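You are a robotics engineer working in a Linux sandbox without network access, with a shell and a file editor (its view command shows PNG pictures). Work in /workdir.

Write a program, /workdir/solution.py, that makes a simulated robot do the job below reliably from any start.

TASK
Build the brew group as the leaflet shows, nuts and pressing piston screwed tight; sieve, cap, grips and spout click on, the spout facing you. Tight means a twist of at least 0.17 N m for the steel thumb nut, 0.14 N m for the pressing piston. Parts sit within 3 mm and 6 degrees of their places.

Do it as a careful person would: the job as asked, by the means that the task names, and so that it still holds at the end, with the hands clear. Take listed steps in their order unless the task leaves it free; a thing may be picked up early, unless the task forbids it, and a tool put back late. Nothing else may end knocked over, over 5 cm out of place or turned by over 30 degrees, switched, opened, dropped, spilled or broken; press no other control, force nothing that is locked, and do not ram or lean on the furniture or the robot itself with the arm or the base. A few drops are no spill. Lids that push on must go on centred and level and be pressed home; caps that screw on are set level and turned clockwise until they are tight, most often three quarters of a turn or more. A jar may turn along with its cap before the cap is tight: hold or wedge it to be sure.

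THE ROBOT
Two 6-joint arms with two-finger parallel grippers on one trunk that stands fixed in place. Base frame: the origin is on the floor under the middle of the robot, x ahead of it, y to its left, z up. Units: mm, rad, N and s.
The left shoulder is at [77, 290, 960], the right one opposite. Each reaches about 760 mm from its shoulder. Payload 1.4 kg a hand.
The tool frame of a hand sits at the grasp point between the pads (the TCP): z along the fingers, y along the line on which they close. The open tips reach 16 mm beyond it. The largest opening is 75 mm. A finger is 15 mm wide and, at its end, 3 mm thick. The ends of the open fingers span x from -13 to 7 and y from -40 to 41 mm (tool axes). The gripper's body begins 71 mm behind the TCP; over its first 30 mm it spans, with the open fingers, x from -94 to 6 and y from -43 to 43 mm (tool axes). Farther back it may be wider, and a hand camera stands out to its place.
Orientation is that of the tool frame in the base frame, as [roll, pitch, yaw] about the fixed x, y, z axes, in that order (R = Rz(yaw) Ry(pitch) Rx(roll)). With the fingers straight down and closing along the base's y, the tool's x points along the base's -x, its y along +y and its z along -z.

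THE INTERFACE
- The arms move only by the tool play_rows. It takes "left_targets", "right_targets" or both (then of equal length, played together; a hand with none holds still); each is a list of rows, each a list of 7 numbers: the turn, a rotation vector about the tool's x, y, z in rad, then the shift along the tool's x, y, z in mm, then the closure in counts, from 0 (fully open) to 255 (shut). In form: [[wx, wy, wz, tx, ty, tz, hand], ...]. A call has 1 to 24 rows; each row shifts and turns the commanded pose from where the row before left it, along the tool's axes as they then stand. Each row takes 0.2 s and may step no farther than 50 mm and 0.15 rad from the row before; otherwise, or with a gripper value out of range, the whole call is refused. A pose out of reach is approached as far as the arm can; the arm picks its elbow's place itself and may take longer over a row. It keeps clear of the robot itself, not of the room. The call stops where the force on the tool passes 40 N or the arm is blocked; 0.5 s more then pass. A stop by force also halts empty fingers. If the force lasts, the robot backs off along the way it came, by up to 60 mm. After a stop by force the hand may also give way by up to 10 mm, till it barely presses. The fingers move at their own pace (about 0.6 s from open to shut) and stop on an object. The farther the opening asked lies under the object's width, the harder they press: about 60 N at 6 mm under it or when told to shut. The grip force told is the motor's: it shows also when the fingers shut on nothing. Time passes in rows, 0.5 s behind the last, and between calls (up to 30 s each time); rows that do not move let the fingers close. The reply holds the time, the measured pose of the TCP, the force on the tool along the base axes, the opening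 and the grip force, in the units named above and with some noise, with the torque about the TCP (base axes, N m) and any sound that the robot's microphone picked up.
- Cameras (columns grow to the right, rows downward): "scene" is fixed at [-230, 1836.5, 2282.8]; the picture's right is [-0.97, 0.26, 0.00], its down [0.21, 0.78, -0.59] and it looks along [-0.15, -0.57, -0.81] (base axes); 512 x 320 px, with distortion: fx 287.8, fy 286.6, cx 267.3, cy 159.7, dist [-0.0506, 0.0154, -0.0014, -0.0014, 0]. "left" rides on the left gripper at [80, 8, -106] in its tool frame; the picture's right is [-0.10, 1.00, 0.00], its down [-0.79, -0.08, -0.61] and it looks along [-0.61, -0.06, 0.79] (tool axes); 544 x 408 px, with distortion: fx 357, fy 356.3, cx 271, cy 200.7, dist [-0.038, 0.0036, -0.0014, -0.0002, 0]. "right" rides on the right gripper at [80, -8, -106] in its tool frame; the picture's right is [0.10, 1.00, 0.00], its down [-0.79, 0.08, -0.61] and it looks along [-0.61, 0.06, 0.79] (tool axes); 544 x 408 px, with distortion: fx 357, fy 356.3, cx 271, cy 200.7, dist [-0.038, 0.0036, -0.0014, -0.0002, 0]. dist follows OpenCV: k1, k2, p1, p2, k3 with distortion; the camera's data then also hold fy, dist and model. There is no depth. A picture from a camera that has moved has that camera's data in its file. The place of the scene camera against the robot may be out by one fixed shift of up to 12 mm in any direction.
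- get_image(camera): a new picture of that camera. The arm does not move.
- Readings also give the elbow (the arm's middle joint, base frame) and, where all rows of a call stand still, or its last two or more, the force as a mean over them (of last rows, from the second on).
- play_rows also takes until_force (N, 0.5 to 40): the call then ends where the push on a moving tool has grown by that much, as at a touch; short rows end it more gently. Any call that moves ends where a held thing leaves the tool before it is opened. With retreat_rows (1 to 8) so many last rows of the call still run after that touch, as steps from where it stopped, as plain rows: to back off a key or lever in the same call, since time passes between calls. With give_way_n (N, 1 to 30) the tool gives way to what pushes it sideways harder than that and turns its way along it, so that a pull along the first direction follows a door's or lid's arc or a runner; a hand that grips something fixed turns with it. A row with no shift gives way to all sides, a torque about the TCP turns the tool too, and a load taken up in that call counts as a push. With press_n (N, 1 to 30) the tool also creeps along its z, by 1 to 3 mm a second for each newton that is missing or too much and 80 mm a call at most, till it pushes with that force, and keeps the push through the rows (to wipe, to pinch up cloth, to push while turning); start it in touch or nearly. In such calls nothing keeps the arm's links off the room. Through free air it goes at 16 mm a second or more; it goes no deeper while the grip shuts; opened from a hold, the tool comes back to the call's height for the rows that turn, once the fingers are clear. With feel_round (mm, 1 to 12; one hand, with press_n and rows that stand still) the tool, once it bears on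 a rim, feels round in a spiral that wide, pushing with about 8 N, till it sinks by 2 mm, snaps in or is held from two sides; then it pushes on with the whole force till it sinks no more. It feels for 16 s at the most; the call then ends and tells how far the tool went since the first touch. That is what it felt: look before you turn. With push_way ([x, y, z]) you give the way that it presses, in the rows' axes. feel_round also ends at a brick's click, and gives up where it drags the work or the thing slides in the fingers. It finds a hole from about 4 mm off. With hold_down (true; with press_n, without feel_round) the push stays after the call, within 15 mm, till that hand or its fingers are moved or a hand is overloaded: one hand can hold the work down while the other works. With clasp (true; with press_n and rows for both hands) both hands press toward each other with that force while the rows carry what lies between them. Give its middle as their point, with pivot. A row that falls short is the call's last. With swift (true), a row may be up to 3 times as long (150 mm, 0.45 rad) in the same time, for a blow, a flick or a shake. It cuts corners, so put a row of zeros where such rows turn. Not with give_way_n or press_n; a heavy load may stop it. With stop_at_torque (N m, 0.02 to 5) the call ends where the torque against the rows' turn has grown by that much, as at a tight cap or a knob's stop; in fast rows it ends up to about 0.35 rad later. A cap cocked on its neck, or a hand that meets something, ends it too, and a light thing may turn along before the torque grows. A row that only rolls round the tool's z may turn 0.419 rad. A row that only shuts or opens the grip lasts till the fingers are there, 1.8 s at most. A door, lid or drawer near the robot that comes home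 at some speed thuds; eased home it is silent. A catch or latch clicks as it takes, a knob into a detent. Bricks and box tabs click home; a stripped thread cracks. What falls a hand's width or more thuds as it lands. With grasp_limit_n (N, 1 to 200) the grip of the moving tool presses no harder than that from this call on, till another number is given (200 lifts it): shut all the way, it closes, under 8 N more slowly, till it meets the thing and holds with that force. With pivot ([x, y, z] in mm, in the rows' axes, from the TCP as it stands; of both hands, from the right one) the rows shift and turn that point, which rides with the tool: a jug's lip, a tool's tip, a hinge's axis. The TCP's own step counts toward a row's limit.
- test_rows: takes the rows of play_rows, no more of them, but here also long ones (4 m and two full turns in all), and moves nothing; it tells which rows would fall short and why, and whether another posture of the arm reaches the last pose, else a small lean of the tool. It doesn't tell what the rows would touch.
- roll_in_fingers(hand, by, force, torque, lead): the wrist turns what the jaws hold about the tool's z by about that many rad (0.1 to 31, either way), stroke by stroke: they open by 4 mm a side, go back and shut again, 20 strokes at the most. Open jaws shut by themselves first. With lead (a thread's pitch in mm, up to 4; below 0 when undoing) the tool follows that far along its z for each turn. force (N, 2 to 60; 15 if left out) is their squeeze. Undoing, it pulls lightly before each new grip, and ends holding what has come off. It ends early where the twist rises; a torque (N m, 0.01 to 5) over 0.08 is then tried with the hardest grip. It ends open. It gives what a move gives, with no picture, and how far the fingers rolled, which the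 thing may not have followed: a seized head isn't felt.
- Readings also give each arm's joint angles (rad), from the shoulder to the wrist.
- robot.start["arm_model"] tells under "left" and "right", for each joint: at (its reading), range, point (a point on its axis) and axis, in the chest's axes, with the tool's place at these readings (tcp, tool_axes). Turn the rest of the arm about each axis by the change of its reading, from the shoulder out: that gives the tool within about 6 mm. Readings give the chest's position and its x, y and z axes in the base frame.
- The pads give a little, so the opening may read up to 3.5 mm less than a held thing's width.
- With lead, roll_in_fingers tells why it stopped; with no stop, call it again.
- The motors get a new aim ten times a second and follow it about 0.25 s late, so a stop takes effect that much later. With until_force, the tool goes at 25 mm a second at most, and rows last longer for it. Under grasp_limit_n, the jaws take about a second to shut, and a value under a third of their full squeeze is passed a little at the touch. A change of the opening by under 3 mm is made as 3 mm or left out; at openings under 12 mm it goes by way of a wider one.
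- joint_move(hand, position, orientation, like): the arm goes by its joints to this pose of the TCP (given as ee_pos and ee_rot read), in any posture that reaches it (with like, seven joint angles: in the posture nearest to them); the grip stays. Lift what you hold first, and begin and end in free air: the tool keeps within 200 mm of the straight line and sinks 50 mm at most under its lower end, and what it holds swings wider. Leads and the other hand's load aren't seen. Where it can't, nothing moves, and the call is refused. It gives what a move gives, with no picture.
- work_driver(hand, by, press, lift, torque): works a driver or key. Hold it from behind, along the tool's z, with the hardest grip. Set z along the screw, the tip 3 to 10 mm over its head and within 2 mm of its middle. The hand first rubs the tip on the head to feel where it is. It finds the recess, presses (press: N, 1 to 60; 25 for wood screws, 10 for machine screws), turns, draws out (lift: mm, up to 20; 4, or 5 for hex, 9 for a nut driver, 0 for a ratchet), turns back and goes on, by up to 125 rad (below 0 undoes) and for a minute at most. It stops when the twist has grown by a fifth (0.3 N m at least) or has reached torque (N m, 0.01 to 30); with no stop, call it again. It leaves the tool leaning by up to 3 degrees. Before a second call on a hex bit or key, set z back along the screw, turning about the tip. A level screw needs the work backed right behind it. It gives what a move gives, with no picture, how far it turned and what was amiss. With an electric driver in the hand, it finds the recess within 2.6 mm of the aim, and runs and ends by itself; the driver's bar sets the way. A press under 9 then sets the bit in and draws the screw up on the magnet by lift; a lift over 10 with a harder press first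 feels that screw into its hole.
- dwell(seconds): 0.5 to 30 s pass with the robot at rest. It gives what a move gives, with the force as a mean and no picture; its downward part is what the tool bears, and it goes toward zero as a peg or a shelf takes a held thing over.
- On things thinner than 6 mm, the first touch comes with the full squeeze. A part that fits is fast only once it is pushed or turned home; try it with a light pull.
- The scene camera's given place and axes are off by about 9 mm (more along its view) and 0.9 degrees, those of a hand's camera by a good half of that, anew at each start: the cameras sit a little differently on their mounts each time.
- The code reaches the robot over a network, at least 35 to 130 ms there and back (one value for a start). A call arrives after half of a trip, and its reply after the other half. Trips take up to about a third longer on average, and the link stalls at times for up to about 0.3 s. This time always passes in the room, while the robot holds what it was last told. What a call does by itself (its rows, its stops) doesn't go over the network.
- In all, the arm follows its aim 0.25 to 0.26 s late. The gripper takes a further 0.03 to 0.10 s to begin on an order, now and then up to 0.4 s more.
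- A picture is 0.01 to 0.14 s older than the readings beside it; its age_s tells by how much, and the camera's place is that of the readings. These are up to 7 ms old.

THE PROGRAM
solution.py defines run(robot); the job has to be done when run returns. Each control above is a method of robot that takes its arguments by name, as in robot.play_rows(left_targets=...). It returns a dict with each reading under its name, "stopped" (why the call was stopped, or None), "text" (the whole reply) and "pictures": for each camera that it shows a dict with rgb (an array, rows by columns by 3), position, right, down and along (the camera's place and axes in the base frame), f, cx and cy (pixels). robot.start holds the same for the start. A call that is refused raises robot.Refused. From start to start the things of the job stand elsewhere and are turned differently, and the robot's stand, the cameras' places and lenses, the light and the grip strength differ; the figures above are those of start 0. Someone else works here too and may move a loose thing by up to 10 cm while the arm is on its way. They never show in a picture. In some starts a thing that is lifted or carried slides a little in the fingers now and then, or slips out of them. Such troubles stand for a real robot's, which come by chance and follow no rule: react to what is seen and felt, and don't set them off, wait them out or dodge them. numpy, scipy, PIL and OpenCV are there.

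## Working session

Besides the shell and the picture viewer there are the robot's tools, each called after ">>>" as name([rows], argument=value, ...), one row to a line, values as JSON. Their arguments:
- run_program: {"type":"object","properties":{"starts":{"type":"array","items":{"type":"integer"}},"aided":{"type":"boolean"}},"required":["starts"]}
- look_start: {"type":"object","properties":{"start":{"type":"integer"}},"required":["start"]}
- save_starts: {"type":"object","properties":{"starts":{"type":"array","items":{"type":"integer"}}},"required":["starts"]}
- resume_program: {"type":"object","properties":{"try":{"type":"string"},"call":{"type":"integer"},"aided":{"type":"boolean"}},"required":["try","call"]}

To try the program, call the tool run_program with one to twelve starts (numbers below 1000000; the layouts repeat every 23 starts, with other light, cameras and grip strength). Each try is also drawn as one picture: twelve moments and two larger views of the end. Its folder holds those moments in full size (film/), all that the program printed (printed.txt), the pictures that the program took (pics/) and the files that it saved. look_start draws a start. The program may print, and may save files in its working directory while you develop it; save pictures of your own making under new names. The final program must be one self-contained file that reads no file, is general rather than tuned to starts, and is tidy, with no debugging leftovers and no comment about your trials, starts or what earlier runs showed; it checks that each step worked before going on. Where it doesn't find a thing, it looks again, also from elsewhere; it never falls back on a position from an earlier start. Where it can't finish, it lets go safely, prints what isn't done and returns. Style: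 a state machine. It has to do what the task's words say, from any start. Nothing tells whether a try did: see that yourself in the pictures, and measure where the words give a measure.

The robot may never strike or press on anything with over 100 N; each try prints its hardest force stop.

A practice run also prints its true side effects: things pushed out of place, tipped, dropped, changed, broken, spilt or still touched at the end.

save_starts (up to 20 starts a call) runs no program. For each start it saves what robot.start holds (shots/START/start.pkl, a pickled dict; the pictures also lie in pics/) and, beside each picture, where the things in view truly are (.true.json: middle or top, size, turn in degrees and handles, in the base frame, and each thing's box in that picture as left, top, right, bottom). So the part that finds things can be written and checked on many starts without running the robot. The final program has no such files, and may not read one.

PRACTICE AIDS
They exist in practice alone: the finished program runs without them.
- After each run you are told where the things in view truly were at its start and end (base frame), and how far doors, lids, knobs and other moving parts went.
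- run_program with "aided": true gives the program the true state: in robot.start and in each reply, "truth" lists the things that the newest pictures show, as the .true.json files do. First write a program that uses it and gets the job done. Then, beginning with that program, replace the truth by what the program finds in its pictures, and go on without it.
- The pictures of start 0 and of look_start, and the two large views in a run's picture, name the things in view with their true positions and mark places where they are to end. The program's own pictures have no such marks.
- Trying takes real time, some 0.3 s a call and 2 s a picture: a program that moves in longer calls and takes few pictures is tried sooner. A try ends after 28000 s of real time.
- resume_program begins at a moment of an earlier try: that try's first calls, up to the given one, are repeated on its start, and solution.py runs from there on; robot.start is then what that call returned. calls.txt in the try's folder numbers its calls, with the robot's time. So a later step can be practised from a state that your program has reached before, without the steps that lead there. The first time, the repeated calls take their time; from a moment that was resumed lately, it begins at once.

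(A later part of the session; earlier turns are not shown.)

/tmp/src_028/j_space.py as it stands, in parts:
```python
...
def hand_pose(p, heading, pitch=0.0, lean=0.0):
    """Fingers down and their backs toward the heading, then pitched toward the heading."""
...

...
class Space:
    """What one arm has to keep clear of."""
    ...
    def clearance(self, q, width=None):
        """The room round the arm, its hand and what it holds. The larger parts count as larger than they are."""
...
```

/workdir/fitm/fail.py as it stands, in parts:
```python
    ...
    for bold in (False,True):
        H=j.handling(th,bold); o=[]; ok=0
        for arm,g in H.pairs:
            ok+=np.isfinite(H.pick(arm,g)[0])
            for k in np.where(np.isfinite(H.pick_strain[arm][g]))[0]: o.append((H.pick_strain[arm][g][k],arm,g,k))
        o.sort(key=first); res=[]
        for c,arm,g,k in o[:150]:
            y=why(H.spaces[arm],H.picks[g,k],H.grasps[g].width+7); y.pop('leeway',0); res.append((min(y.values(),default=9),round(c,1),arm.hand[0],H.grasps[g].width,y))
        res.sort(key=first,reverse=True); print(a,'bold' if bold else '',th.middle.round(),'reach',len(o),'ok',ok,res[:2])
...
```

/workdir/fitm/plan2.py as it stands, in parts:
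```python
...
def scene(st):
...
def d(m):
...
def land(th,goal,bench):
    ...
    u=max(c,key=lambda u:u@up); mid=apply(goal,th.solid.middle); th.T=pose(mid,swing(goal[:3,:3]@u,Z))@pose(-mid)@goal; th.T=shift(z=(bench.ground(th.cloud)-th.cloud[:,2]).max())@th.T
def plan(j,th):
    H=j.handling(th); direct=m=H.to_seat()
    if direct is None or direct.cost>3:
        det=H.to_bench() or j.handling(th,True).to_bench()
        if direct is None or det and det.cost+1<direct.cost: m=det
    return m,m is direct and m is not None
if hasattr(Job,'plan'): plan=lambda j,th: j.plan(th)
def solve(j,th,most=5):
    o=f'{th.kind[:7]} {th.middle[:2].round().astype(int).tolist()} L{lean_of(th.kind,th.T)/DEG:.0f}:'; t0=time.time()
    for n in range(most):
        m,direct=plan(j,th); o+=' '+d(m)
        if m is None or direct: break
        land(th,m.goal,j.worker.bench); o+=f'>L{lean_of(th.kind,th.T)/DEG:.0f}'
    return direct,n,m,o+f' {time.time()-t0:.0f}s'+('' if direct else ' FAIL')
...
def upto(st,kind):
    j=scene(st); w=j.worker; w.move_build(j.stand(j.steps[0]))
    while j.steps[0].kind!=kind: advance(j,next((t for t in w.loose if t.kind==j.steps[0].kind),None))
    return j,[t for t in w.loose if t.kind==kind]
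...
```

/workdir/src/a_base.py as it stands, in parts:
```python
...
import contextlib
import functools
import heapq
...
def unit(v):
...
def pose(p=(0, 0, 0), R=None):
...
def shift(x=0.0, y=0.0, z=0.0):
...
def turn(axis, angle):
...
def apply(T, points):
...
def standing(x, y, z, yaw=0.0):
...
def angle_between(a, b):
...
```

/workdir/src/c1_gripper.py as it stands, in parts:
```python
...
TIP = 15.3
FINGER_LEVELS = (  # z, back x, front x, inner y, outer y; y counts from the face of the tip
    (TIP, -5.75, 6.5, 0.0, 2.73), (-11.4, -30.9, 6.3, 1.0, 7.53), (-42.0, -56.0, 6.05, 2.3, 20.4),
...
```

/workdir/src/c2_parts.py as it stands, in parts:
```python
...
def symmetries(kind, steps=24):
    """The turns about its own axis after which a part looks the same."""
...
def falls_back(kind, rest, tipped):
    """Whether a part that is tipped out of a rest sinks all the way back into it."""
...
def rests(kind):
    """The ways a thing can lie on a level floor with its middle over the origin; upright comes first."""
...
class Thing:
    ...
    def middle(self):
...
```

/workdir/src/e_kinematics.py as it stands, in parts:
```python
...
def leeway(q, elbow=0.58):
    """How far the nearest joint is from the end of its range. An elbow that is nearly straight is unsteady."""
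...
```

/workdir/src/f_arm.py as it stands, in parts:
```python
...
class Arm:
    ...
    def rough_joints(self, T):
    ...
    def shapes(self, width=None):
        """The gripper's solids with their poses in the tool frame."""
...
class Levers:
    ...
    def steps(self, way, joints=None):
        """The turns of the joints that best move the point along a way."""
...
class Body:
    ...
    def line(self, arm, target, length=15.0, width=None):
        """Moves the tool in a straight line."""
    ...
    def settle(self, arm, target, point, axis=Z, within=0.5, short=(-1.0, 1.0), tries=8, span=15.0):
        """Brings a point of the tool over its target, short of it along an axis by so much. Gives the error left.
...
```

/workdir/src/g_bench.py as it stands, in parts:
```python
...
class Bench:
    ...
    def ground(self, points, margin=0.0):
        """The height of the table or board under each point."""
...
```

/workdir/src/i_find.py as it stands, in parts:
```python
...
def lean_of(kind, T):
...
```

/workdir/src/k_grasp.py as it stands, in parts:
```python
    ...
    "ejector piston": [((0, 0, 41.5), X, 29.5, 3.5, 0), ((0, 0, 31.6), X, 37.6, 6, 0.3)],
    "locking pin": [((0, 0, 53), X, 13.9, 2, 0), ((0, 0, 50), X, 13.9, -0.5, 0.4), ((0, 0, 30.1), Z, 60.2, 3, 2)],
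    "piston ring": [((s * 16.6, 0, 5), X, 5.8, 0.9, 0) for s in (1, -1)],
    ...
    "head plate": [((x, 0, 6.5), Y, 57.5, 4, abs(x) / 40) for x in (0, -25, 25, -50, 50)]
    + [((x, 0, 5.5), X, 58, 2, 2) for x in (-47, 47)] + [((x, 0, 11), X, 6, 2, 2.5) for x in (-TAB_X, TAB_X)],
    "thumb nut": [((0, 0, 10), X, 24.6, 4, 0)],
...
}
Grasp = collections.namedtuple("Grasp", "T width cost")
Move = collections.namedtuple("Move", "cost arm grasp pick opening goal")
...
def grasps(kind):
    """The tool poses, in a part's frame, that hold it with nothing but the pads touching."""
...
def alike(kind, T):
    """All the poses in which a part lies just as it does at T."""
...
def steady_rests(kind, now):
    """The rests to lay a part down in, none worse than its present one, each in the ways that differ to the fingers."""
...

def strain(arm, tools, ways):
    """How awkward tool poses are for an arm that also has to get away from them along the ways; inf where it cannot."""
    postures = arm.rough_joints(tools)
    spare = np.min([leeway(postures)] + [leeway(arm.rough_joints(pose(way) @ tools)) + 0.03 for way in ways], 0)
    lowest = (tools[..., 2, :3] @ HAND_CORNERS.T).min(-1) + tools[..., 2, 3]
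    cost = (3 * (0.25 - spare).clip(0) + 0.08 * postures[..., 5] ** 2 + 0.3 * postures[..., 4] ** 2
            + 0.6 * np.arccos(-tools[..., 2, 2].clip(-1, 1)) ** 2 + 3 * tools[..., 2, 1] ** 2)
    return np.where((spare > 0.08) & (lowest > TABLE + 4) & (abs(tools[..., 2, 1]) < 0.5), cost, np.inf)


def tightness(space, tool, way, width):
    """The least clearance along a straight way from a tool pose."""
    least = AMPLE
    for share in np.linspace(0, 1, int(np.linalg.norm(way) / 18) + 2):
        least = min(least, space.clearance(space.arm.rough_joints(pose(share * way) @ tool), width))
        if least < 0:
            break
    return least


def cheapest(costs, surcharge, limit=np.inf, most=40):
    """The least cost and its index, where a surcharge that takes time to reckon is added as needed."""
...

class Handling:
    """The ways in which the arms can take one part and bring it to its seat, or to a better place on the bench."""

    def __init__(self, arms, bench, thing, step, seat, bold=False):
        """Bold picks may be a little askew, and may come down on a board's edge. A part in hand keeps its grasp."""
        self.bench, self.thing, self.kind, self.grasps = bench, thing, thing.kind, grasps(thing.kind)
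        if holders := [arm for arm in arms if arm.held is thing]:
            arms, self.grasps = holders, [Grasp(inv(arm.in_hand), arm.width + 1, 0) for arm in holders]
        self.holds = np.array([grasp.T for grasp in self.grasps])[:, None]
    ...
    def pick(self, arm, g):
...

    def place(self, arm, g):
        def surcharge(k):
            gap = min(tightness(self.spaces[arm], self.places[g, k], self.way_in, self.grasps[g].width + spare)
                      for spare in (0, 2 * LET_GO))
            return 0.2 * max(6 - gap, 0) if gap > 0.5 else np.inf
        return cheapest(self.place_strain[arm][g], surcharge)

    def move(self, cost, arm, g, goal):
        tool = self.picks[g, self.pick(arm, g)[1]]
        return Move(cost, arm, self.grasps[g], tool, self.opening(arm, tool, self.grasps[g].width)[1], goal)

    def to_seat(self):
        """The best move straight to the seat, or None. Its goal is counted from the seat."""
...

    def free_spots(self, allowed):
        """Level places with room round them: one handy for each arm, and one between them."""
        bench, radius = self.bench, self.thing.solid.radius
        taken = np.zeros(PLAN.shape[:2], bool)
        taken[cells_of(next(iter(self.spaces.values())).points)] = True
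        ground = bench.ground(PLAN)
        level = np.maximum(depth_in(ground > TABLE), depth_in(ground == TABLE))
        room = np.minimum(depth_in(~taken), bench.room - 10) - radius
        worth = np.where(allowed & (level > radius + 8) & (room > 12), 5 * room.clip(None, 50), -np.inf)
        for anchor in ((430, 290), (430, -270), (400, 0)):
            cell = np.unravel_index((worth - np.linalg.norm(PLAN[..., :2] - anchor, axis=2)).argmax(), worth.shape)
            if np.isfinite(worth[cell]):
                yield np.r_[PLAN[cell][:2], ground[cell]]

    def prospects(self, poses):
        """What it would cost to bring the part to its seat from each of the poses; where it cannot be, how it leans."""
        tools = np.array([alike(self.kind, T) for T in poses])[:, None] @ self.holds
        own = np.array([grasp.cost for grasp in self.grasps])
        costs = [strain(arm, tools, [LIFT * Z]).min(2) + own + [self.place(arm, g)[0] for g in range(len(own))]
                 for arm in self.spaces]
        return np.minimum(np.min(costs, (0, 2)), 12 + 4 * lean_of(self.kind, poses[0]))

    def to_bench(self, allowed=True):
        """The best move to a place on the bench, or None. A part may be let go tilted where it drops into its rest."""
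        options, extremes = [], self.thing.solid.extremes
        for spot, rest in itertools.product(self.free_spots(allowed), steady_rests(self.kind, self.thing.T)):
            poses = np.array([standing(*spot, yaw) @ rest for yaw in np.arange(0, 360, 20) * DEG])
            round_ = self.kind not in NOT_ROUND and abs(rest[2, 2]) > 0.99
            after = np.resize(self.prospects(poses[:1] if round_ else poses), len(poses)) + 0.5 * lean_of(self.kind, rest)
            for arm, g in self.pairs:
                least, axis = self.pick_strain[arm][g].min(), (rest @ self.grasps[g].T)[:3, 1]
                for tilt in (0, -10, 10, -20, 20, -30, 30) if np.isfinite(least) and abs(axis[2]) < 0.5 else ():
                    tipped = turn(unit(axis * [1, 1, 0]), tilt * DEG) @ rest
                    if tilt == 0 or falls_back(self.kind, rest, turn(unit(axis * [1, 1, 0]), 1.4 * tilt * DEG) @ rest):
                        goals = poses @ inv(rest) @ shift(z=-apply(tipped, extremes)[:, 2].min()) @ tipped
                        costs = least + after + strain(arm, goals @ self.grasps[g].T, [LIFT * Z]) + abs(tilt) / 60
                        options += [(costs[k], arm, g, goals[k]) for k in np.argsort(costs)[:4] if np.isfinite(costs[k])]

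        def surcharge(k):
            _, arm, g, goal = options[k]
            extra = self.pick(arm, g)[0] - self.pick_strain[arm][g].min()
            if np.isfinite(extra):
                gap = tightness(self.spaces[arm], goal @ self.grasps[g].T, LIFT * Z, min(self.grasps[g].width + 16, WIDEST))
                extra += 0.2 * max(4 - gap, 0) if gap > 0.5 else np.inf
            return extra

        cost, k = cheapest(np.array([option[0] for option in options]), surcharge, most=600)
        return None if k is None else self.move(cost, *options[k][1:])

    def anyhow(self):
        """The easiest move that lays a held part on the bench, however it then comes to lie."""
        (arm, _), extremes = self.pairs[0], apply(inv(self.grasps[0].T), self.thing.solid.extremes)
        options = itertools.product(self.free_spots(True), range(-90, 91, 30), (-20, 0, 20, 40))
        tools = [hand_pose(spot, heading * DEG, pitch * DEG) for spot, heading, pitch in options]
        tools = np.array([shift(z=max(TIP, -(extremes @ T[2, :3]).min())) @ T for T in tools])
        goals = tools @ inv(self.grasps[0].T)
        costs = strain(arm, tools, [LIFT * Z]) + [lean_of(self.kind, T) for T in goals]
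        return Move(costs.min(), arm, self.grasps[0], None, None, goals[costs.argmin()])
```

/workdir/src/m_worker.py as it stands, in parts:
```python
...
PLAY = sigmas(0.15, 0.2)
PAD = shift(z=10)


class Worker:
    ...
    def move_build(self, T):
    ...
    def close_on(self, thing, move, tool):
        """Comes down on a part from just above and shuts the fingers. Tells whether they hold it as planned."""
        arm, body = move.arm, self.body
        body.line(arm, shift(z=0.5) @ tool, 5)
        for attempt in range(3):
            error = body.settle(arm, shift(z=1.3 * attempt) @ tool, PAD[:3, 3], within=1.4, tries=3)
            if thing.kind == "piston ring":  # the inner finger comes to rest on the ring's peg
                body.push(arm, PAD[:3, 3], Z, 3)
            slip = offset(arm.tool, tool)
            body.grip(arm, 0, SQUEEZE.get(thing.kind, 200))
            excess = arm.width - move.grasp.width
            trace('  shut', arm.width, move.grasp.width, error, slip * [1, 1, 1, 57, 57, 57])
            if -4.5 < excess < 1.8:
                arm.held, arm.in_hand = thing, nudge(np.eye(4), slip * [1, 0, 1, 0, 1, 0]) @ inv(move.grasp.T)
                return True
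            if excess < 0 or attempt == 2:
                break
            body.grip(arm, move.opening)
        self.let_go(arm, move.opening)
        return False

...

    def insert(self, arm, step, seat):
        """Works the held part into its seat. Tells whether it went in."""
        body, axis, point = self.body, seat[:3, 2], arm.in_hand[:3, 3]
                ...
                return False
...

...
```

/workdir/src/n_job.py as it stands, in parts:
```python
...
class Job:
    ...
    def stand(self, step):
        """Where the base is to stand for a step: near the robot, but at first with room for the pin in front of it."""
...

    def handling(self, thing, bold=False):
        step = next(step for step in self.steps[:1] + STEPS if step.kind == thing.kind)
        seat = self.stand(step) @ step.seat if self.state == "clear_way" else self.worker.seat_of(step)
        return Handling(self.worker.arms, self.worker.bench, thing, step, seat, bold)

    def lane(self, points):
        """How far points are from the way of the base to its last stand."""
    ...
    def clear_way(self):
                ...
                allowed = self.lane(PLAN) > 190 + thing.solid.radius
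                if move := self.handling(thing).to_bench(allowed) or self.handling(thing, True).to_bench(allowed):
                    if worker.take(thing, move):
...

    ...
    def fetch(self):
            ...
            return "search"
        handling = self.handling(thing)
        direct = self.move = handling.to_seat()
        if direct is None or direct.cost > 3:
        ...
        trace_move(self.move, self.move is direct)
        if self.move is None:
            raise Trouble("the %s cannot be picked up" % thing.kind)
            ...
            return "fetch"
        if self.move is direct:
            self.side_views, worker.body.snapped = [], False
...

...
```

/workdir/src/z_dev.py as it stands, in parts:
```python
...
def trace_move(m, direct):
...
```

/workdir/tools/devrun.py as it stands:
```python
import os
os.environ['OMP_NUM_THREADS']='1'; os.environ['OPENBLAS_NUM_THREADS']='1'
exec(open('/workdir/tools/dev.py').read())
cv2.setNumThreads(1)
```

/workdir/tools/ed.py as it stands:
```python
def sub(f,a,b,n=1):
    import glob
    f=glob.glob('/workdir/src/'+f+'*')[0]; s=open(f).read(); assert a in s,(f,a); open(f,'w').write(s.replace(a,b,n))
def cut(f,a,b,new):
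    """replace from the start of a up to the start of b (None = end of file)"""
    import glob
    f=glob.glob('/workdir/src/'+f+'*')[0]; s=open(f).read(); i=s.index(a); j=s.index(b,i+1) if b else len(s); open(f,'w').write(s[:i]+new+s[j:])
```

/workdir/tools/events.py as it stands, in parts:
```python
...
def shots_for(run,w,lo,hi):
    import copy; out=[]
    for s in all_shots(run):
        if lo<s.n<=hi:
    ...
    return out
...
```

View /workdir/pics/a.png

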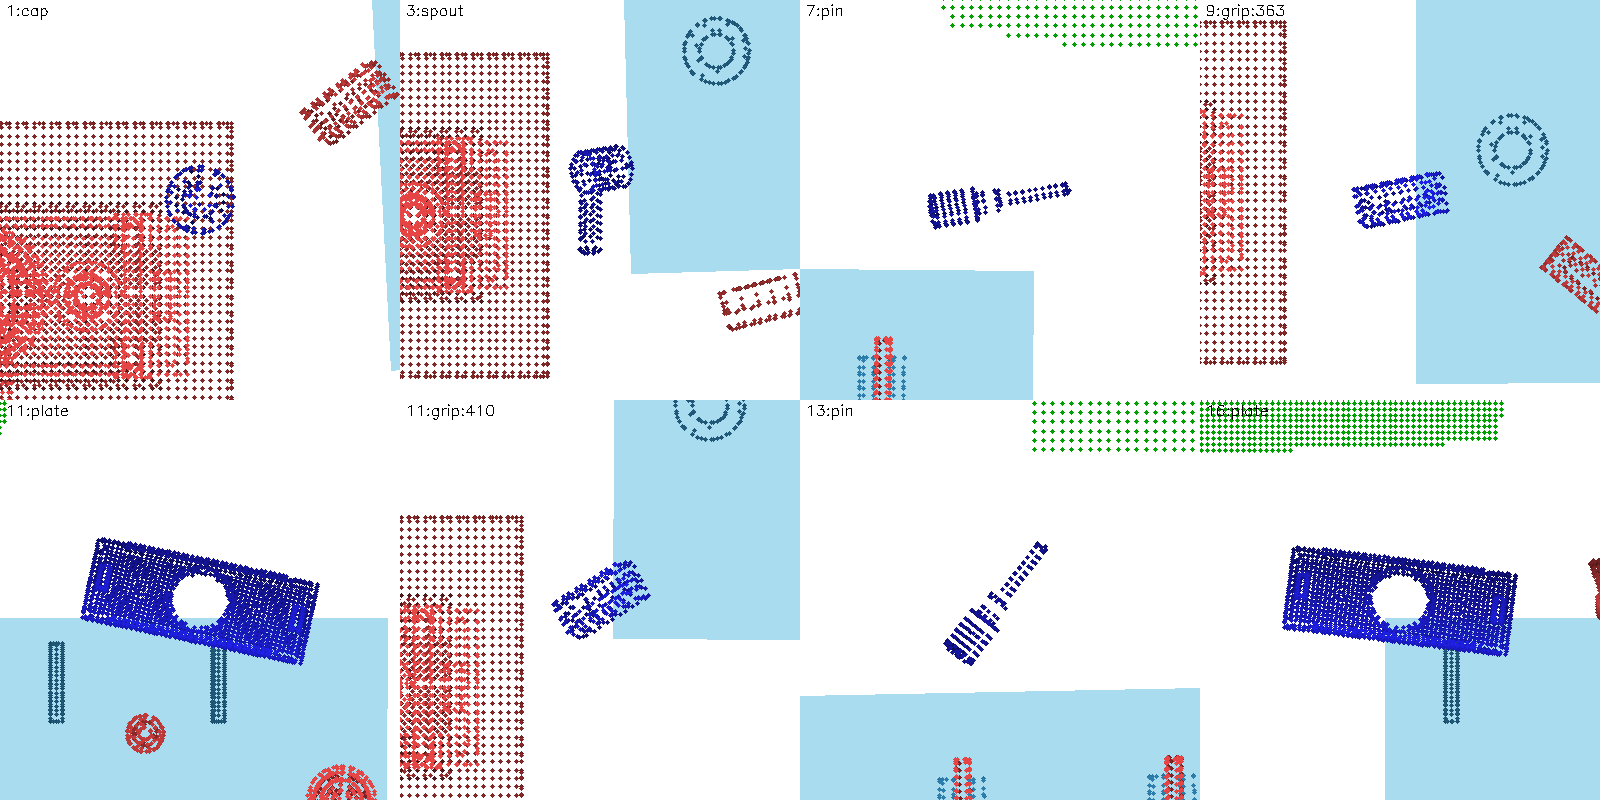

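```bash
cd /workdir; cat > /tmp/h.py <<'E'
__name__='x'; exec(open('/workdir/fitm/plan2.py').read())
for st in (13,7):
    j,(th,)=upto(st,'locking pin'); w=j.worker; print(st,'axis heading',round(np.degrees(np.arctan2(th.T[1,2],th.T[0,2]))),[t.middle.round() for t in w.loose if t.kind=='side frame'])
    arm=w.arms[0]; sp=Space(arm,w.bench,th)
    for z in (52,35,10):
        p=apply(th.T,z*Z); p[2]=745; o={}
        for h in range(-180,180,15):
            for pi in range(-20,60,10):
                for le in range(-45,46,15):
                    T=hand_pose(p,h*DEG,pi*DEG,le*DEG)@shift(z=-TIP); q=arm.rough_joints(T)
                    if leeway(q)>.06 and sp.clearance(q,14)>1: o.setdefault(h,[]).append((pi,le))
        print(z,o)
E
python3 /tmp/h.py
```

```text
13 axis heading 142 [array([581., 362., 801.]), array([582., 272., 801.])]
52 {}
35 {}
10 {}
7 axis heading 100 [array([585., 396., 801.]), array([584., 306., 801.])]
52 {-120: [(-20, 15)]}
35 {-120: [(-20, 15)], -15: [(30, 15)], 15: [(40, 0)], 30: [(40, 0)]}
10 {-120: [(-10, 30), (0, 30)], 0: [(40, 0)], 15: [(30, -15), (40, 0)], 30: [(30, -15), (40, 0)], 45: [(30, -15)]}
```

```bash
cd /workdir; cat > /tmp/h.py <<'E'
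__name__='x'; exec(open('/workdir/fitm/plan2.py').read())
for st in (13,7):
    j,(th,)=upto(st,'locking pin'); w=j.worker
    arm=w.arms[0]; sp=Space(arm,w.bench,th)
    for z in (52,35,20,5):
        p=apply(th.T,z*Z); p[2]=744; o=[]
        for h in range(-60,61,5):
            for pi in range(10,45,5):
                for le in range(-20,21,10):
                    T=hand_pose(p,h*DEG,pi*DEG,le*DEG)@shift(z=-TIP); q=arm.rough_joints(T)
                    if leeway(q)>.06: o.append((round(sp.clearance(q,20),1),h,pi,le,T))
        o.sort(key=first,reverse=True); print(st,z,p.round(),[(x[:4],why(sp,x[4],20)) for x in o[:2]])
E
python3 /tmp/h.py
```

```text
13 52 [658. 360. 744.] [((-0.0, 40, 30, -10), {'f+:floor': -1, 'f+:side f40': -8, 'f+:lockin79': 2, 'f-:floor': 3, 'f-:lockin79': -2, 'palm:side f40': -9, 'cam:cylind76': -1, 'cam:side f40': 5, 'cam:side f15': -11, 'wrist': 0}), ((-0.1, -25, 30, 20), {'f+:floor': 5, 'f+:side f40': -4, 'f+:lockin79': 1, 'f-:floor': -3, 'f-:lockin79': 3, 'palm:side f40': -5, 'cam:side f40': -7, 'wrist': 0})]
13 35 [672. 350. 744.] [((-0.3, 5, 40, 10), {'f+:floor': 2, 'f+:side f40': -1, 'f+:lockin79': -2, 'f-:floor': -2, 'f-:lockin79': 3, 'palm:side f40': -3, 'cam:cylind76': -7, 'wrist': 0}), ((-0.9, 30, 40, 0), {'f+:floor': 0, 'f+:side f40': 4, 'f+:lockin79': -2, 'f-:floor': 0, 'f-:lockin79': -1, 'palm:side f40': -7, 'cam:cylind76': -8, 'cam:side f15': -9, 'wrist': -1})]
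13 20 [684. 340. 744.] [((-0.0, -40, 30, 20), {'f+:floor': 5, 'f+:lockin79': 5, 'f-:floor': -3, 'cam:side f40': -7, 'wrist': 0}), ((-0.0, 30, 35, -10), {'f+:floor': -2, 'f+:lockin79': -1, 'f-:floor': 2, 'f-:lockin79': -1, 'palm:side f40': -3, 'cam:cylind76': 0, 'cam:side f15': -15, 'wrist': 0})]
13 5 [695. 331. 744.] [((-0.8, 25, 40, -10), {'f+:floor': -2, 'f+:lockin79': -2, 'f-:floor': 2, 'f-:lockin79': 5, 'palm:side f40': 1, 'cam:holder': 0, 'cam:cylind76': 0, 'cam:side f15': -18, 'wrist': -1}), ((-1.0, -35, 35, 20), {'f+:floor': 4, 'f-:floor': -3, 'cam:side f40': -7, 'wrist': -1})]
7 52 [666. 277. 744.] [((1.8, 40, 40, 0), {'f+:floor': 0, 'f+:lockin96': 0, 'f-:floor': 0, 'f-:lockin96': -2}), ((0.8, 35, 40, 0), {'f+:floor': 0, 'f+:lockin96': 1, 'f-:floor': 0, 'f-:lockin96': -2, 'palm:side f43': 5})]
7 35 [668. 261. 744.] [((2.3, 15, 35, 0), {'f+:floor': 0, 'f+:lockin96': -1, 'f-:floor': 0, 'f-:lockin96': -2}), ((2.3, 20, 35, 0), {'f+:floor': 0, 'f+:lockin96': -1, 'f-:floor': 0, 'f-:lockin96': -1})]
7 20 [671. 246. 744.] [((2.3, -10, 35, 0), {'f+:floor': 0, 'f+:lockin96': -2, 'f-:floor': 0, 'f-:lockin96': -1}), ((2.3, 0, 35, 0), {'f+:floor': 0, 'f+:lockin96': -1, 'f-:floor': 0, 'f-:lockin96': -1})]
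7 5 [674. 231. 744.] [((2.3, -20, 35, 0), {'f+:floor': 0, 'f+:lockin96': -2, 'f-:floor': 0, 'f-:lockin96': 5}), ((2.3, -15, 35, 0), {'f+:floor': 0, 'f+:lockin96': -2, 'f-:floor': 0, 'f-:lockin96': 5})]
```

```bash
cd /workdir; cat > /tmp/h.py <<'E'
__name__='x'; exec(open('/workdir/fitm/plan2.py').read())
j,(th,)=upto(13,'locking pin'); w=j.worker
arm=w.arms[0]; w.bench.things.remove(th); sp=Space(arm,w.bench,th)
for z in (52,35,10):
    p=apply(th.T,z*Z); p[2]=746; o=[]
    for h in range(-60,61,10):
        for pi in range(10,45,5):
            for le in range(-20,21,10):
                T=hand_pose(p,h*DEG,pi*DEG,le*DEG)@shift(z=-TIP); q=arm.rough_joints(T)
                if leeway(q)>.06: y=why(sp,T,20); o.append((min(y.values(),default=9),h,pi,le,y))
    o.sort(key=first,reverse=True); print(z,p.round(),o[:2])
for st in (13,7):
    j,(th,)=upto(st,'locking pin'); w=j.worker
    for f in [t for t in w.loose if t.kind=='side frame']:
        j.state='clear_way'; H=j.handling(f); t0=time.time(); m=H.to_bench(); print(st,f.middle.round(),d(m),m and (lean_of(f.kind,m.goal)/DEG,m.goal[:3,3].round()),time.time()-t0)
print([ (r[2,:3].round(2)) for r in rests('side frame')],len(steady_rests('side frame',rests('side frame')[1])))
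E
python3 /tmp/h.py
```

```text
52 [658. 360. 746.] [(-1, -10, 30, 20, {'f+:side f54': -1, 'f-:floor': -1, 'palm:side f54': -1, 'cam:side f54': 0, 'wrist': 2}), (-1, 0, 30, 10, {'f+:floor': 5, 'f+:side f54': -1, 'f-:floor': 1, 'palm:side f54': -1, 'cam:side f54': 2})]
35 [672. 350. 746.] [(0, 0, 35, 10, {'f+:floor': 4, 'f+:side f54': 5, 'f-:floor': 0, 'palm:side f54': 3, 'cam:cylind43': 4, 'cam:side f54': 5}), (-1, 10, 35, 0, {'f+:floor': 2, 'f+:side f54': 2, 'f-:floor': 2, 'palm:side f54': 0, 'cam:cylind43': -1, 'wrist': 2})]
10 [691. 334. 746.] [(-2, 0, 40, 0, {'f+:floor': 2, 'f-:floor': 2, 'cam:cylind43': 4, 'cam:side f54': 2, 'wrist': -2}), (-3, 0, 40, 10, {'f+:floor': 4, 'f-:floor': 0, 'cam:cylind43': 0, 'wrist': -3})]
13 [581. 362. 801.] NONE None 0.01777482032775879
13 [582. 272. 801.] NONE None 0.012898921966552734
7 [585. 396. 801.] NONE None 0.013831615447998047
7 [584. 306. 801.] NONE None 0.014328241348266602
[array([-0.,  0.,  1.]), array([1., 0., 0.]), array([ 0., -1.,  0.])] 4
```

```bash
cd /workdir; cat > /tmp/e.py <<'E'
exec(open('/workdir/tools/ed.py').read())
sub('k_','''((0, 0, 30.1), Z, 60.2, 3, 2)],''','''((0, 0, 30.1), Z, 60.2, 3, 2),
                    ((0, 0, 31), X, 8.8, 2, 2)],''')
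sub('k_','''[((x, 0, 5.5), X, 58, 2, 2) for x in (-47, 47)] + [((x, 0, 11), X, 6, 2, 2.5) for x in (-TAB_X, TAB_X)],''',
'''[((x, 0, 5.5), X, 60.4, 1.5, 1.5) for x in (-45.8, 45.8)] + [((x, 0, 13), X, 6, 1.5, 4) for x in (-TAB_X, TAB_X)],''')
cut('k_','def strain(','def tightness','''def strain(arm, tools, ways):
    """How awkward tool poses are for an arm that also has to get away from them along the ways; inf where it cannot."""
    costs, downward = np.full(tools.shape[:-2], np.inf), (tools[..., 2, 2] < 0) & (abs(tools[..., 2, 1]) < 0.5)
    tools = tools[downward]
    postures = arm.rough_joints(tools)
    spare = np.min([leeway(postures)] + [leeway(arm.rough_joints(pose(way) @ tools)) + 0.03 for way in ways], 0)
    lowest = (tools[:, 2, :3] @ HAND_CORNERS.T).min(1) + tools[:, 2, 3]
    cost = (3 * (0.25 - spare).clip(0) + 0.08 * postures[:, 5] ** 2 + 0.3 * postures[:, 4] ** 2
            + 0.6 * np.arccos(-tools[:, 2, 2].clip(-1, 1)) ** 2 + 3 * tools[:, 2, 1] ** 2)
    costs[downward] = np.where((spare > 0.08) & (lowest > TABLE + 4), cost, np.inf)
    return costs


''')
cut('k_','class Handling:','    def place(self','''def askew(tools, yaw, roll):
    """Tool poses that are turned about their fingertips: round the vertical, and so that one finger is the higher."""
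    turned = turn(Z, yaw * DEG) @ tools @ turn(X, roll * DEG)
    turned[..., :3, 3] = tools[..., :3, 3] + PAD[2, 3] * (tools - turned)[..., :3, 2]
    return turned


class Picks:
    """The ways to pick a part up as it lies. Bold ones are askew, pass close by things or stop short at a board's edge."""

    def __init__(self, spaces, grasps_, thing, bold=False):
        self.spaces, self.grasps, self.cloud = {arm: copy.copy(space) for arm, space in spaces.items()}, grasps_, thing.cloud
        for space in self.spaces.values():
            space.graze, space.margin = (9, 0.5) if bold else (4, 4)
        yaws = (0, -12, 12, -25, 25, -38, 38)[:1 if not bold else 3 if thing.solid.radius > 35 else 7]
        twists = list(itertools.product(yaws, (0, -12, 12) if bold else (0,)))
        square = alike(thing.kind, thing.T) @ np.array([grasp.T for grasp in grasps_])[:, None]
        self.tools = np.concatenate([askew(square, *twist) for twist in twists], 1)
        own = np.add.outer([grasp.cost for grasp in grasps_], np.abs(twists).sum(1).repeat(square.shape[1]) / 20)
        self.strain = {arm: own if arm.held else strain(arm, self.tools, [LIFT * Z]) + own for arm in spaces}
        self.best = functools.cache(self.best)

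    def opening(self, arm, tool, width):
        """A surcharge for a tight spot, and how wide to open the fingers there."""
        best, space = (np.inf, 0), self.spaces[arm]
        if arm.held:
            return 0, width
        shut = min(space.finger_gap(tool, width + 2 * spare, space.points) for spare in (0, 3))
        for spare in (10, 6, 3.5) if shut > 0.5 else ():
            opening = min(width + 2 * spare, WIDEST)
            gap = min(tightness(space, tool, LIFT * Z, opening), 2 * space.finger_gap(tool, opening, self.cloud))
            cost = 0.2 * max(5 - gap, 0) + 0.1 * max(5 - shut, 0) + 0.08 * (10 - spare) + 0.3 * space.sunk(tool, opening)
            best = min(best, (cost if gap > 0.5 else np.inf, opening))
            if gap > 4 or gap < -8:
                break
        return best

    def best(self, arm, g):
        return cheapest(self.strain[arm][g], lambda k: self.opening(arm, self.tools[g, k], self.grasps[g].width)[0], most=60)

    def move(self, cost, arm, g, goal):
        tool = self.tools[g, self.best(arm, g)[1]]
        return Move(cost, arm, self.grasps[g], tool, self.opening(arm, tool, self.grasps[g].width)[1], goal)


class Handling:
    """The ways in which the arms can take one part and bring it to its seat, or to a better place on the bench."""

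    def __init__(self, arms, bench, thing, step, seat):
        """A part in hand keeps its grasp."""
        self.bench, self.thing, self.kind, self.grasps = bench, thing, thing.kind, grasps(thing.kind)
        if holders := [arm for arm in arms if arm.held is thing]:
            arms, self.grasps = holders, [Grasp(inv(arm.in_hand), arm.width + 1, 0) for arm in holders]
        self.holds = np.array([grasp.T for grasp in self.grasps])[:, None]
        self.spaces = {arm: Space(arm, bench, thing) for arm in arms}
        self.pairs = list(itertools.product(arms, range(len(self.grasps))))
        self.way_in = (step.depth + 22 - 12 * seat[2, 2]) * seat[:3, 2]
        self.places = seat @ shift(z=0 if step.torque else step.proud) @ symmetries(self.kind) @ self.holds
        tilt = np.arccos(-self.places[..., 2, 2].clip(-1, 1))
        self.place_strain = {arm: strain(arm, self.places, [self.way_in]) + step.fuss * tilt ** 2 for arm in arms}
        for costs in self.place_strain.values() if step.torque else ():  # room for the first quarter turn
            costs += sum(np.roll(costs - costs.min(1, keepdims=True, initial=99), k, 1).clip(0, 0.6) for k in (2, 4, 6))
        self.place, self.picks = functools.cache(self.place), Picks(self.spaces, self.grasps, thing)

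''')
cut('k_','''    def move(self, cost, arm, g, goal):
        tool = self.picks[''','    def free_spots','''    def to_seat(self, T=None):
        """The best move straight to the seat, as the part lies or from another pose, or None. Its goal is counted from the seat."""
        picks = self.picks if T is None else Picks(self.spaces, self.grasps, Thing(self.kind, T))
        least = np.array([picks.strain[arm][g].min() + self.place_strain[arm][g].min() for arm, g in self.pairs])

        def surcharge(k):
            cost = self.place(*self.pairs[k])[0]
            return cost + picks.best(*self.pairs[k])[0] - least[k] if np.isfinite(cost) else cost

        cost, k = cheapest(least, surcharge, most=80)
        return None if k is None else picks.move(cost, *self.pairs[k], symmetries(self.kind)[self.place(*self.pairs[k])[1]])

''')
sub('k_','12 + 4 * lean_of(self.kind, poses[0]))','NO_WAY + 4 * lean_of(self.kind, poses[0]))')
sub('k_','Grasp = coll','NO_WAY = 12  # the cost of a pose from which a part cannot go straight to its seat\nGrasp = coll')
cut('k_','    def to_bench(','    def anyhow','''    def to_bench(self, allowed=True, bold=False, limit=np.inf):
        """The best move to a place on the bench, or None. A part may be let go tilted where it drops into its rest."""
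        picks = Picks(self.spaces, self.grasps, self.thing, True) if bold else self.picks
        options, extremes, onward = [], self.thing.solid.extremes, {}
        for spot, rest in itertools.product(self.free_spots(allowed), steady_rests(self.kind, self.thing.T)):
            poses = np.array([standing(*spot, yaw) @ rest for yaw in np.arange(0, 360, 20) * DEG])
            rested = poses[:1] if self.kind not in NOT_ROUND and abs(rest[2, 2]) > 0.99 else poses
            after = np.resize(self.prospects(rested), len(poses))
            for arm, g in self.pairs:
                least, axis = picks.strain[arm][g].min() + 0.5 * lean_of(self.kind, rest), (rest @ self.grasps[g].T)[:3, 1]
                for tilt in (0, -10, 10, -20, 20, -30, 30) if np.isfinite(least) and abs(axis[2]) < 0.5 else ():
                    tipped = turn(unit(axis * [1, 1, 0]), tilt * DEG) @ rest
                    if tilt == 0 or falls_back(self.kind, rest, turn(unit(axis * [1, 1, 0]), 1.4 * tilt * DEG) @ rest):
                        goals = poses @ inv(rest) @ shift(z=-apply(tipped, extremes)[:, 2].min()) @ tipped
                        costs = least + after + strain(arm, goals @ self.grasps[g].T, [LIFT * Z]) + abs(tilt) / 60
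                        options += [(costs[k], arm, g, goals[k], rested[k % len(rested)], after[k])
                                    for k in np.argsort(costs)[:5] if costs[k] < limit]

        def surcharge(k):
            _, arm, g, goal, T, prospect = options[k]
            extra = picks.best(arm, g)[0] - picks.strain[arm][g].min()
            if np.isfinite(extra):
                gap = tightness(self.picks.spaces[arm], goal @ self.grasps[g].T, LIFT * Z, min(self.grasps[g].width + 16, WIDEST))
                extra += 0.2 * max(6 - gap, 0) if gap > 0.5 else np.inf
            if np.isfinite(extra) and prospect < NO_WAY:
                if T.tobytes() not in onward:
                    onward[T.tobytes()] = move.cost if (move := self.to_seat(T)) else NO_WAY + 4 * lean_of(self.kind, T)
                extra += onward[T.tobytes()] - prospect
            return extra

        cost, k = cheapest(np.array([option[0] for option in options]), surcharge, limit, None)
        return None if k is None else picks.move(cost, *options[k][1:4])

    def detour(self, allowed=True, limit=np.inf):
        """A move to the bench for less than a limit, or None; a bold one only where it saves much."""
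        move = self.to_bench(allowed, False, limit)
        limit = move.cost if move else limit
        return limit > 7 and self.to_bench(allowed, True, limit - 2.5) or move

    def next_move(self):
        """The best move, or None, and whether it goes straight to the seat."""
        direct = self.to_seat()
        detour = None if direct and direct.cost < 3.3 else self.detour(limit=direct.cost - 1 if direct else np.inf)
        return detour or direct, bool(direct and not detour)

''')
sub('a_','import functools','import copy\nimport functools')
sub('m_','PAD = shift(z=10)\n','')
sub('c1','FINGER_LEVELS = (','PAD = shift(z=10)\nFINGER_LEVELS = (')
cut('j_','    def __init__(self, arm, bench, but','        clouds =','''    def __init__(self, arm, bench, but=None, balls=()):
        """Balls cover the other arm. The fingertips may graze the floor by some millimetres: the arm yields."""
        self.arm, self.bench, self.balls, self.graze, self.margin = arm, bench, list(balls), 2, 4
''')
sub('j_','''    def height(self, points):''','''    def finger_gap(self, tool, width, points):
        return min(self.gap(solid, tool @ T, points) for solid, T in self.arm.shapes(width)[:2])

    def sunk(self, tool, width):
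        """How far the fingers would reach into the floor."""
        return max(0, *[-self.height(apply(tool @ T, solid.extremes)) for solid, T in self.arm.shapes(width)[:2]])

    def height(self, points):''')
sub('j_','radii[5:12]).min() - 5,','radii[5:12]).min() + 3 - 2 * self.margin,')
sub('j_','''        for (solid, place), margin, graze in zip(arm.shapes(width), (0, 0, 4, 4), (self.graze, self.graze, -4, -4)):
''','''        for k, (solid, place) in enumerate(arm.shapes(width)):
            margin, graze = (0, self.graze) if k < 2 else (self.margin, -4)
''')
sub('n_','def handling(self, thing, bold=False)','def handling(self, thing)')
sub('n_','step, seat, bold)','step, seat)')
sub('n_','self.handling(thing).to_bench(allowed) or self.handling(thing, True).to_bench(allowed)','self.handling(thing).detour(allowed)')
cut('n_','        handling = self.handling(thing)\n','        if self.move is None','''        self.move, direct = self.handling(thing).next_move()
        trace_move(self.move, direct)
''')
sub('n_','if self.move is direct:','if direct:')
sub('m_','''        body.line(arm, shift(z=0.5) @ tool, 5)
        for attempt in range(3):
            error = body.settle(arm, shift(z=1.3 * attempt) @ tool,''','''        sunk = self.space(arm).sunk(shift(z=-0.5) @ tool, move.opening)
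        body.line(arm, shift(z=sunk + 0.5) @ tool, 5)
        for attempt in range(3):
            error = body.settle(arm, shift(z=sunk + 1.3 * attempt) @ tool,''')
E
python3 /tmp/e.py; python3 - <<'E'
s=open('/workdir/fitm/plan2.py').read()
i=s.index('def plan(j'); k=s.index('def solve')
s=s[:i]+'''def plan(j,th): return j.handling(th).next_move()
def clear(j,st):
    w=j.worker; j.state='clear_way'
    for th in w.loose:
        c=th.cloud
        if (j.lane(c)<np.where(w.bench.ground(c)>TABLE,0,145)).any():
            t0=time.time(); m=j.handling(th).detour(j.lane(PLAN)>190+th.solid.radius); o=f'{st} cw {th.kind[:7]} {th.middle[:2].round()} L{lean_of(th.kind,th.T)/DEG:.0f} {d(m)}'
            if m: land(th,m.goal,w.bench)
            if __name__=='__main__': print(o,f'>L{lean_of(th.kind,th.T)/DEG:.0f} {time.time()-t0:.0f}s')
    j.state='fetch'; w.move_build(j.stand(j.steps[0]))
'''+s[k:].replace("j=scene(st); w=j.worker; w.move_build(j.stand(j.steps[0]))","j=scene(st); w=j.worker; clear(j,st)")
open('/workdir/fitm/plan2.py','w').write(s)
E
cat > /tmp/pp.sh <<'E'
cd /workdir; (python3 fitm/plan2.py 0 1 2 3 4 5 6 7 8 9 > /tmp/p1.txt 2>&1 &  python3 fitm/plan2.py 10 11 12 13 14 15 16 17 18 19 > /tmp/p2.txt 2>&1; wait); cat /tmp/p1.txt /tmp/p2.txt
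E
time bash /tmp/pp.sh
```

```text
0 cw grip [442. -81.] L21 0.7l p29/10 w30+20 >L0 2s
0 cw plunger [347. -75.] L89 1.2r p29/50 w12+20 >L0 4s
0 locking [340, 306] L86: 2.2l p2/6 w14+20>L90 1.3l p42/48 w14+20 9s
1 cw cap [401. -51.] L0 0.1r p0/0 w24+20 >L0 1s
1 cw grip [ 435. -104.] L20 0.8l p17/10 w30+20 >L0 9s
1 locking [344, 318] L86: 3.0l p22/18 w14+20>L90 1.4r p42/48 w14+20 9s
2 cw head pl [ 587. -111.] L6 2.9l p47/40 w58+18 >L0 5s
2 cw cylinde [487. 276.] L0 4.6r p61/50 w52+20 >L0 5s
2 spout [350, -277] L0: 1.7r p0/0 w16+20>L0 1.5r p20/20 w16+20 0s
3 cw cylinde [496. 273.] L0 0.4l p10/10 w52+20 >L0 2s
3 cw spout [372. -23.] L55 3.6r p14/40 w40+7 >L0 10s
3 locking [517, 506] L92: 3.1l p16/18 w14+20>L90 1.4r p42/48 w14+20 14s
3 grip [332, -85] L90: 3.5l p30/30 w30+20>L0 1.1l p10/10 w30+20 7s
4 cw head pl [586. -80.] L11 1.6l p42/30 w58+18 >L0 2s
4 cw grip [341. -72.] L0 0.5r p0/0 w30+20 >L0 1s
5 cw grip [306.  20.] L23 0.8r p13/10 w14+20 >L0 1s
5 cap [268, -75] L132: 5.1r p8/40 w24+20>L90 1.6r p40/40 w24+20>L0 0.7l p0/0 w24+20 7s
6 locking [518, 555] L90: 2.6l p24/24 w14+20>L90 1.5r p42/48 w14+20 7s
6 plunger [384, -193] L0: 1.1l p30/30 w12+20>L0 0.7l p0/0 w12+20 3s
6 spout [337, -136] L90: 5.0l p31/40 w40+20>L0 0.5l p0/0 w16+20 2s
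7 cw grip [338. -43.] L2 0.9l p12/20 w30+20 >L0 2s
7 locking [669, 256] L90: 5.4l p28/6 w14+12>L90 1.3l p42/48 w14+20 21s
8 cw head pl [ 636. -162.] L10 NONE >L10 1s
8 cw locking [612. 177.] L90 3.9l p30/30 w14+20 >L90 5s
8 locking [456, 500] L90: 2.3l p0/0 w14+20>L90 1.3l p42/48 w14+20 7s
8 spout [425, -169] L0: 1.5r p0/0 w16+20>L0 1.2r p10/10 w16+20 0s
8 grip [376, -105] L4: 1.6l p4/0 w14+20>L0 1.0l p10/10 w30+20 2s
8 grip [326, -246] L90: 2.1r p20/40 w30+20>L0 1.0r p10/10 w30+20 1s
9 cw grip [ 363. -134.] L21 0.7r p11/10 w14+20 >L0 2s
9 cw spout [ 450. -115.] L90 4.3r p21/50 w40+20 >L0 6s
9 missing ejector piston
9 locking [413, 408] L86: 2.4l p10/6 w14+20>L90 1.3r p42/48 w14+20 7s
10 cw locking [661. 148.] L90 1.4l p36/36 w14+20 >L90 3s
10 thumb n [634, -286] L66: 3.5r p24/34 w25+20>L46 1.1r p36/10 w25+20 3s
10 missing cap
11 cw ejector [445. 244.] L1 0.2l p11/10 w30+20 >L0 2s
11 cw grip [410. -37.] L26 1.5l p18/10 w14+20 >L0 2s
11 cw grip [641. -26.] L0 3.9r p40/30 w14+7 >L0 3s
11 cw plunger [477. -45.] L0 0.2l p20/20 w12+20 >L0 1s
11 locking [414, 323] L90: 6.5l p6/14 w14+20>L90 1.8l p42/48 w14+20 30s
11 head pl [698, -185] L15: NONE 2s FAIL
12 cw ejector [349.  45.] L0 0.7r p0/0 w30+20 >L0 2s
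12 cw grip [ 393. -173.] L90 2.1l p30/30 w30+20 >L0 2s
12 locking [329, 264] L79: 2.2l p5/6 w14+20>L90 1.3r p42/48 w14+20 7s
12 missing pressing piston
12 plunger [737, -329] L0: 2.4r p50/40 w12+20>L0 0.8r p0/0 w12+20 7s
13 cw head pl [ 634. -100.] L7 NONE >L7 2s
13 cw cap [338. -89.] L0 0.1r p0/0 w24+20 >L0 1s
13 locking [676, 347] L90: NONE 10s FAIL
13 grip [649, -238] L0: 2.1r p30/20 w14+12>L0 1.0r p10/10 w30+20 3s
14 head pl [617, -291] L10: 3.2r p31/40 w60+15 0s
15 cw grip [ 499. -138.] L27 1.5r p14/30 w14+20 >L0 3s
15 locking [590, 391] L90: 2.1l p12/12 w14+20>L90 1.3l p42/48 w14+20 6s
15 plunger [628, -139] L1: 1.4r p31/30 w12+20>L0 1.0r p10/10 w12+20 3s
16 cw plunger [ 396. -144.] L0 0.1r p0/0 w12+20 >L0 1s
16 head pl [650, -151] L17: 3.2r p33/50 w60+15 0s
16 missing thumb nut
16 spout [657, -290] L30: 2.3r p32/36 w16+20>L24 1.3l p34/10 w16+20 0s
17 cw ejector [372. 231.] L0 1.5l p30/30 w38+20 >L0 1s
17 ejector [424, -128] L0: 1.5r p0/0 w30+20>L0 1.5l p20/20 w30+20 2s
18 cw plunger [570. -83.] L0 0.3r p20/20 w12+20 >L0 1s
18 locking [312, 283] L90: 2.1l p0/0 w14+20>L90 1.3l p42/48 w14+20 7s
18 grip [284, -190] L0: 1.5r p0/0 w30+20>L0 1.5r p20/20 w30+20 2s
19 cw cylinde [514. 168.] L0 0.3l p10/10 w52+20 >L0 1s
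19 cw grip [ 483. -143.] L0 0.6r p0/0 w14+20 >L0 1s
19 head pl [687, -283] L9: 3.0r p31/40 w58+18 0s
19 missing thumb nut
19 cap [380, -291] L126: 4.8r p14/20 w24+20>L90 1.6r p40/30 w24+20>L0 0.7r p0/0 w24+20 6s
19 grip [694, -201] L21: 2.9r p40/40 w14+20>L0 1.0r p10/10 w30+20 3s
real	3m53.563s
user	5m45.922s
sys	0m1.227s
```

```bash
cd /workdir; python3 - <<'E'
s=open('/workdir/fitm/fail.py').read()
s=s.replace("H=j.handling(th,bold);","H=j.handling(th); P=Picks(H.spaces,H.grasps,th,bold);").replace("H.pick(arm,g)","P.best(arm,g)").replace("H.pick_strain","P.strain").replace("H.picks[g,k]","P.tools[g,k]").replace("o[:150]","o[:600]").replace("H.grasps[g].width,y))","H.grasps[g].width,round(angle_between(P.tools[g,k][:3,2],-Z)/DEG),y,[round(P.spaces[arm].clearance(arm.rough_joints(shift(z=z)@P.tools[g,k]),H.grasps[g].width+12),1) for z in (0,22,45)]))")
open('/workdir/fitm/fail.py','w').write(s)
E
python3 fitm/fail.py 11:plate 13:pin; python3 - <<'E'
exec(open('/workdir/tools/devrun.py').read())
o={}
for g in grasps('head plate'): o.setdefault((g.width,g.cost),set()).add(round(np.degrees(np.arctan2(-g.T[2,0],-g.T[2,2]))))
print({k:sorted(v) for k,v in o.items()})
E
```

```text
11:plate  [ 698. -185.  755.] reach 0 ok 0 []
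11:plate bold [ 698. -185.  755.] reach 0 ok 0 []
13:pin  [676. 347. 747.] reach 18 ok 0 [(-7, 0.9, 'l', 13.9, 33, {'f+:side f74': -6, 'f+:lockin38': 3, 'f-:floor': 2, 'f-:side f74': 0, 'f-:lockin38': 4, 'palm:side f74': -7, 'cam:side f74': -2, 'wrist': 0}, [-11.1, -10.1, -1.9]), (-7, 1.1, 'l', 13.9, 38, {'f+:side f74': -2, 'f+:lockin38': 4, 'f-:floor': -3, 'f-:lockin38': 3, 'palm:side f74': -1, 'palm:side f03': -2, 'cam:side f74': -7, 'wrist': -7}, [-6.7, -7.4, 2.4])]
13:pin bold [676. 347. 747.] reach 669 ok 0 [(-1, 4.0, 'l', 13.9, 38, {'f+:floor': 0, 'f+:side f74': -1, 'f+:lockin38': 1, 'f-:side f74': 6, 'f-:lockin38': -1, 'palm:side f74': -1, 'cam:side f74': 0}, [-2.0, -1.0, 6.5]), (-2, 3.0, 'l', 13.9, 33, {'f+:floor': -2, 'f+:side f74': -2, 'f+:lockin38': 3, 'f-:lockin38': 0, 'cam:side f74': 5}, [-1.9, -2.2, -2.2])]
{(57.5, 0.0): [-170, -160, -150, -140, -130, -60, -50, -40, -30, -20, -10, 0, 10, 20, 30, 40, 50, 60, 130, 140, 150, 160, 170, 180], (57.5, 0.625): [-170, -160, -150, -140, -130, -120, -110, -100, -90, -80, -70, -60, -50, -40, -30, -20, -10, 0, 10, 20, 30, 40, 50, 60, 70, 80, 90, 100, 110, 120, 130, 140, 150, 160, 170, 180], (57.5, 1.25): [-170, -160, -150, -140, -130, -120, -110, -100, -90, -80, -70, -60, -50, -40, -30, -20, -10, 0, 10, 20, 30, 40, 50, 60, 70, 80, 90, 100, 110, 120, 130, 140, 150, 160, 170, 180], (60.4, 1.5): [-170, -160, -150, -140, 0, 10, 20, 30, 40, 50, 180], (6, 4): [-30, -20, -10, 0, 10, 20, 30]}
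```

```bash
cd /workdir; cat > /tmp/h.py <<'E'
__name__='x'; exec(open('/workdir/fitm/plan2.py').read())
j=scene(11); th=[t for t in j.worker.loose if t.kind=='head plate'][0]; arm=j.worker.arms[1]; print(th.T.round(2))
for x in (-45.8,45.8):
  for sign in (1,-1):
    o=[]
    for tilt in range(-80,81,10):
        T=th.T@pose((x,0,5.5),np.c_[np.cross(sign*X,-Z),sign*X,-Z])@turn(Y,tilt*DEG)@shift(-.7,0,1.5-TIP); q=arm.rough_joints(T)
        if leeway(q)>-.1: o.append((tilt,round(angle_between(T[:3,2],-Z)/DEG),round(leeway(q),2),round(leeway(arm.rough_joints(shift(z=45)@T)),2),round(apply(T,HAND_CORNERS)[:,2].min())))
    print(x,sign,o)
for w,z,dp in ((60.4,5.5,1.5),(63,5.5,1.5),(63,6.5,1.5),(62,7,2),(62,7,4),(62,8,5),(60.4,8,5),(60.4,9,7)):
    HOLDS['head plate']=[((76-w/2,0,z),X,w,dp,1)]; grasps.cache_clear(); print(w,z,dp,sorted({round(np.degrees(np.arctan2(-g.T[2,0],-g.T[2,2]))) for g in grasps('head plate')}))
E
python3 /tmp/h.py
```

```text
[[   0.21   -0.94    0.26  696.53]
 [   0.98    0.2    -0.04 -184.82]
 [  -0.01    0.26    0.97  748.39]
 [   0.      0.      0.      1.  ]]
-45.8 1 [(-80, 65, 0.88, 0.91, 704), (-70, 55, 0.7, 0.7, 731), (-60, 45, 0.41, 0.38, 758)]
-45.8 -1 []
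45.8 1 [(-80, 65, 0.55, 0.58, 703), (-70, 55, 0.3, 0.29, 729)]
45.8 -1 []
60.4 5.5 1.5 [-170, -160, -150, -140, 0, 10, 20, 30, 40, 50, 180]
63 5.5 1.5 [-170, -160, -150, -140, -10, 0, 10, 20, 30, 40, 50, 180]
63 6.5 1.5 [-170, -160, -150, -140, -10, 0, 10, 20, 30, 40, 50, 60, 180]
62 7 2 [-170, -160, -150, -140, -10, 0, 10, 20, 30, 40, 50, 60, 180]
62 7 4 [-170, -160, -150, -140, -10, 0, 10, 20, 30, 40, 50]
62 8 5 [-170, -160, -150, -140, -10, 0, 10, 20, 30, 40, 50, 60]
60.4 8 5 [-170, -160, -150, -140, 0, 10, 20, 30, 40, 50]
60.4 9 7 [-160, -150, 0, 10, 20, 30, 40, 50]
```

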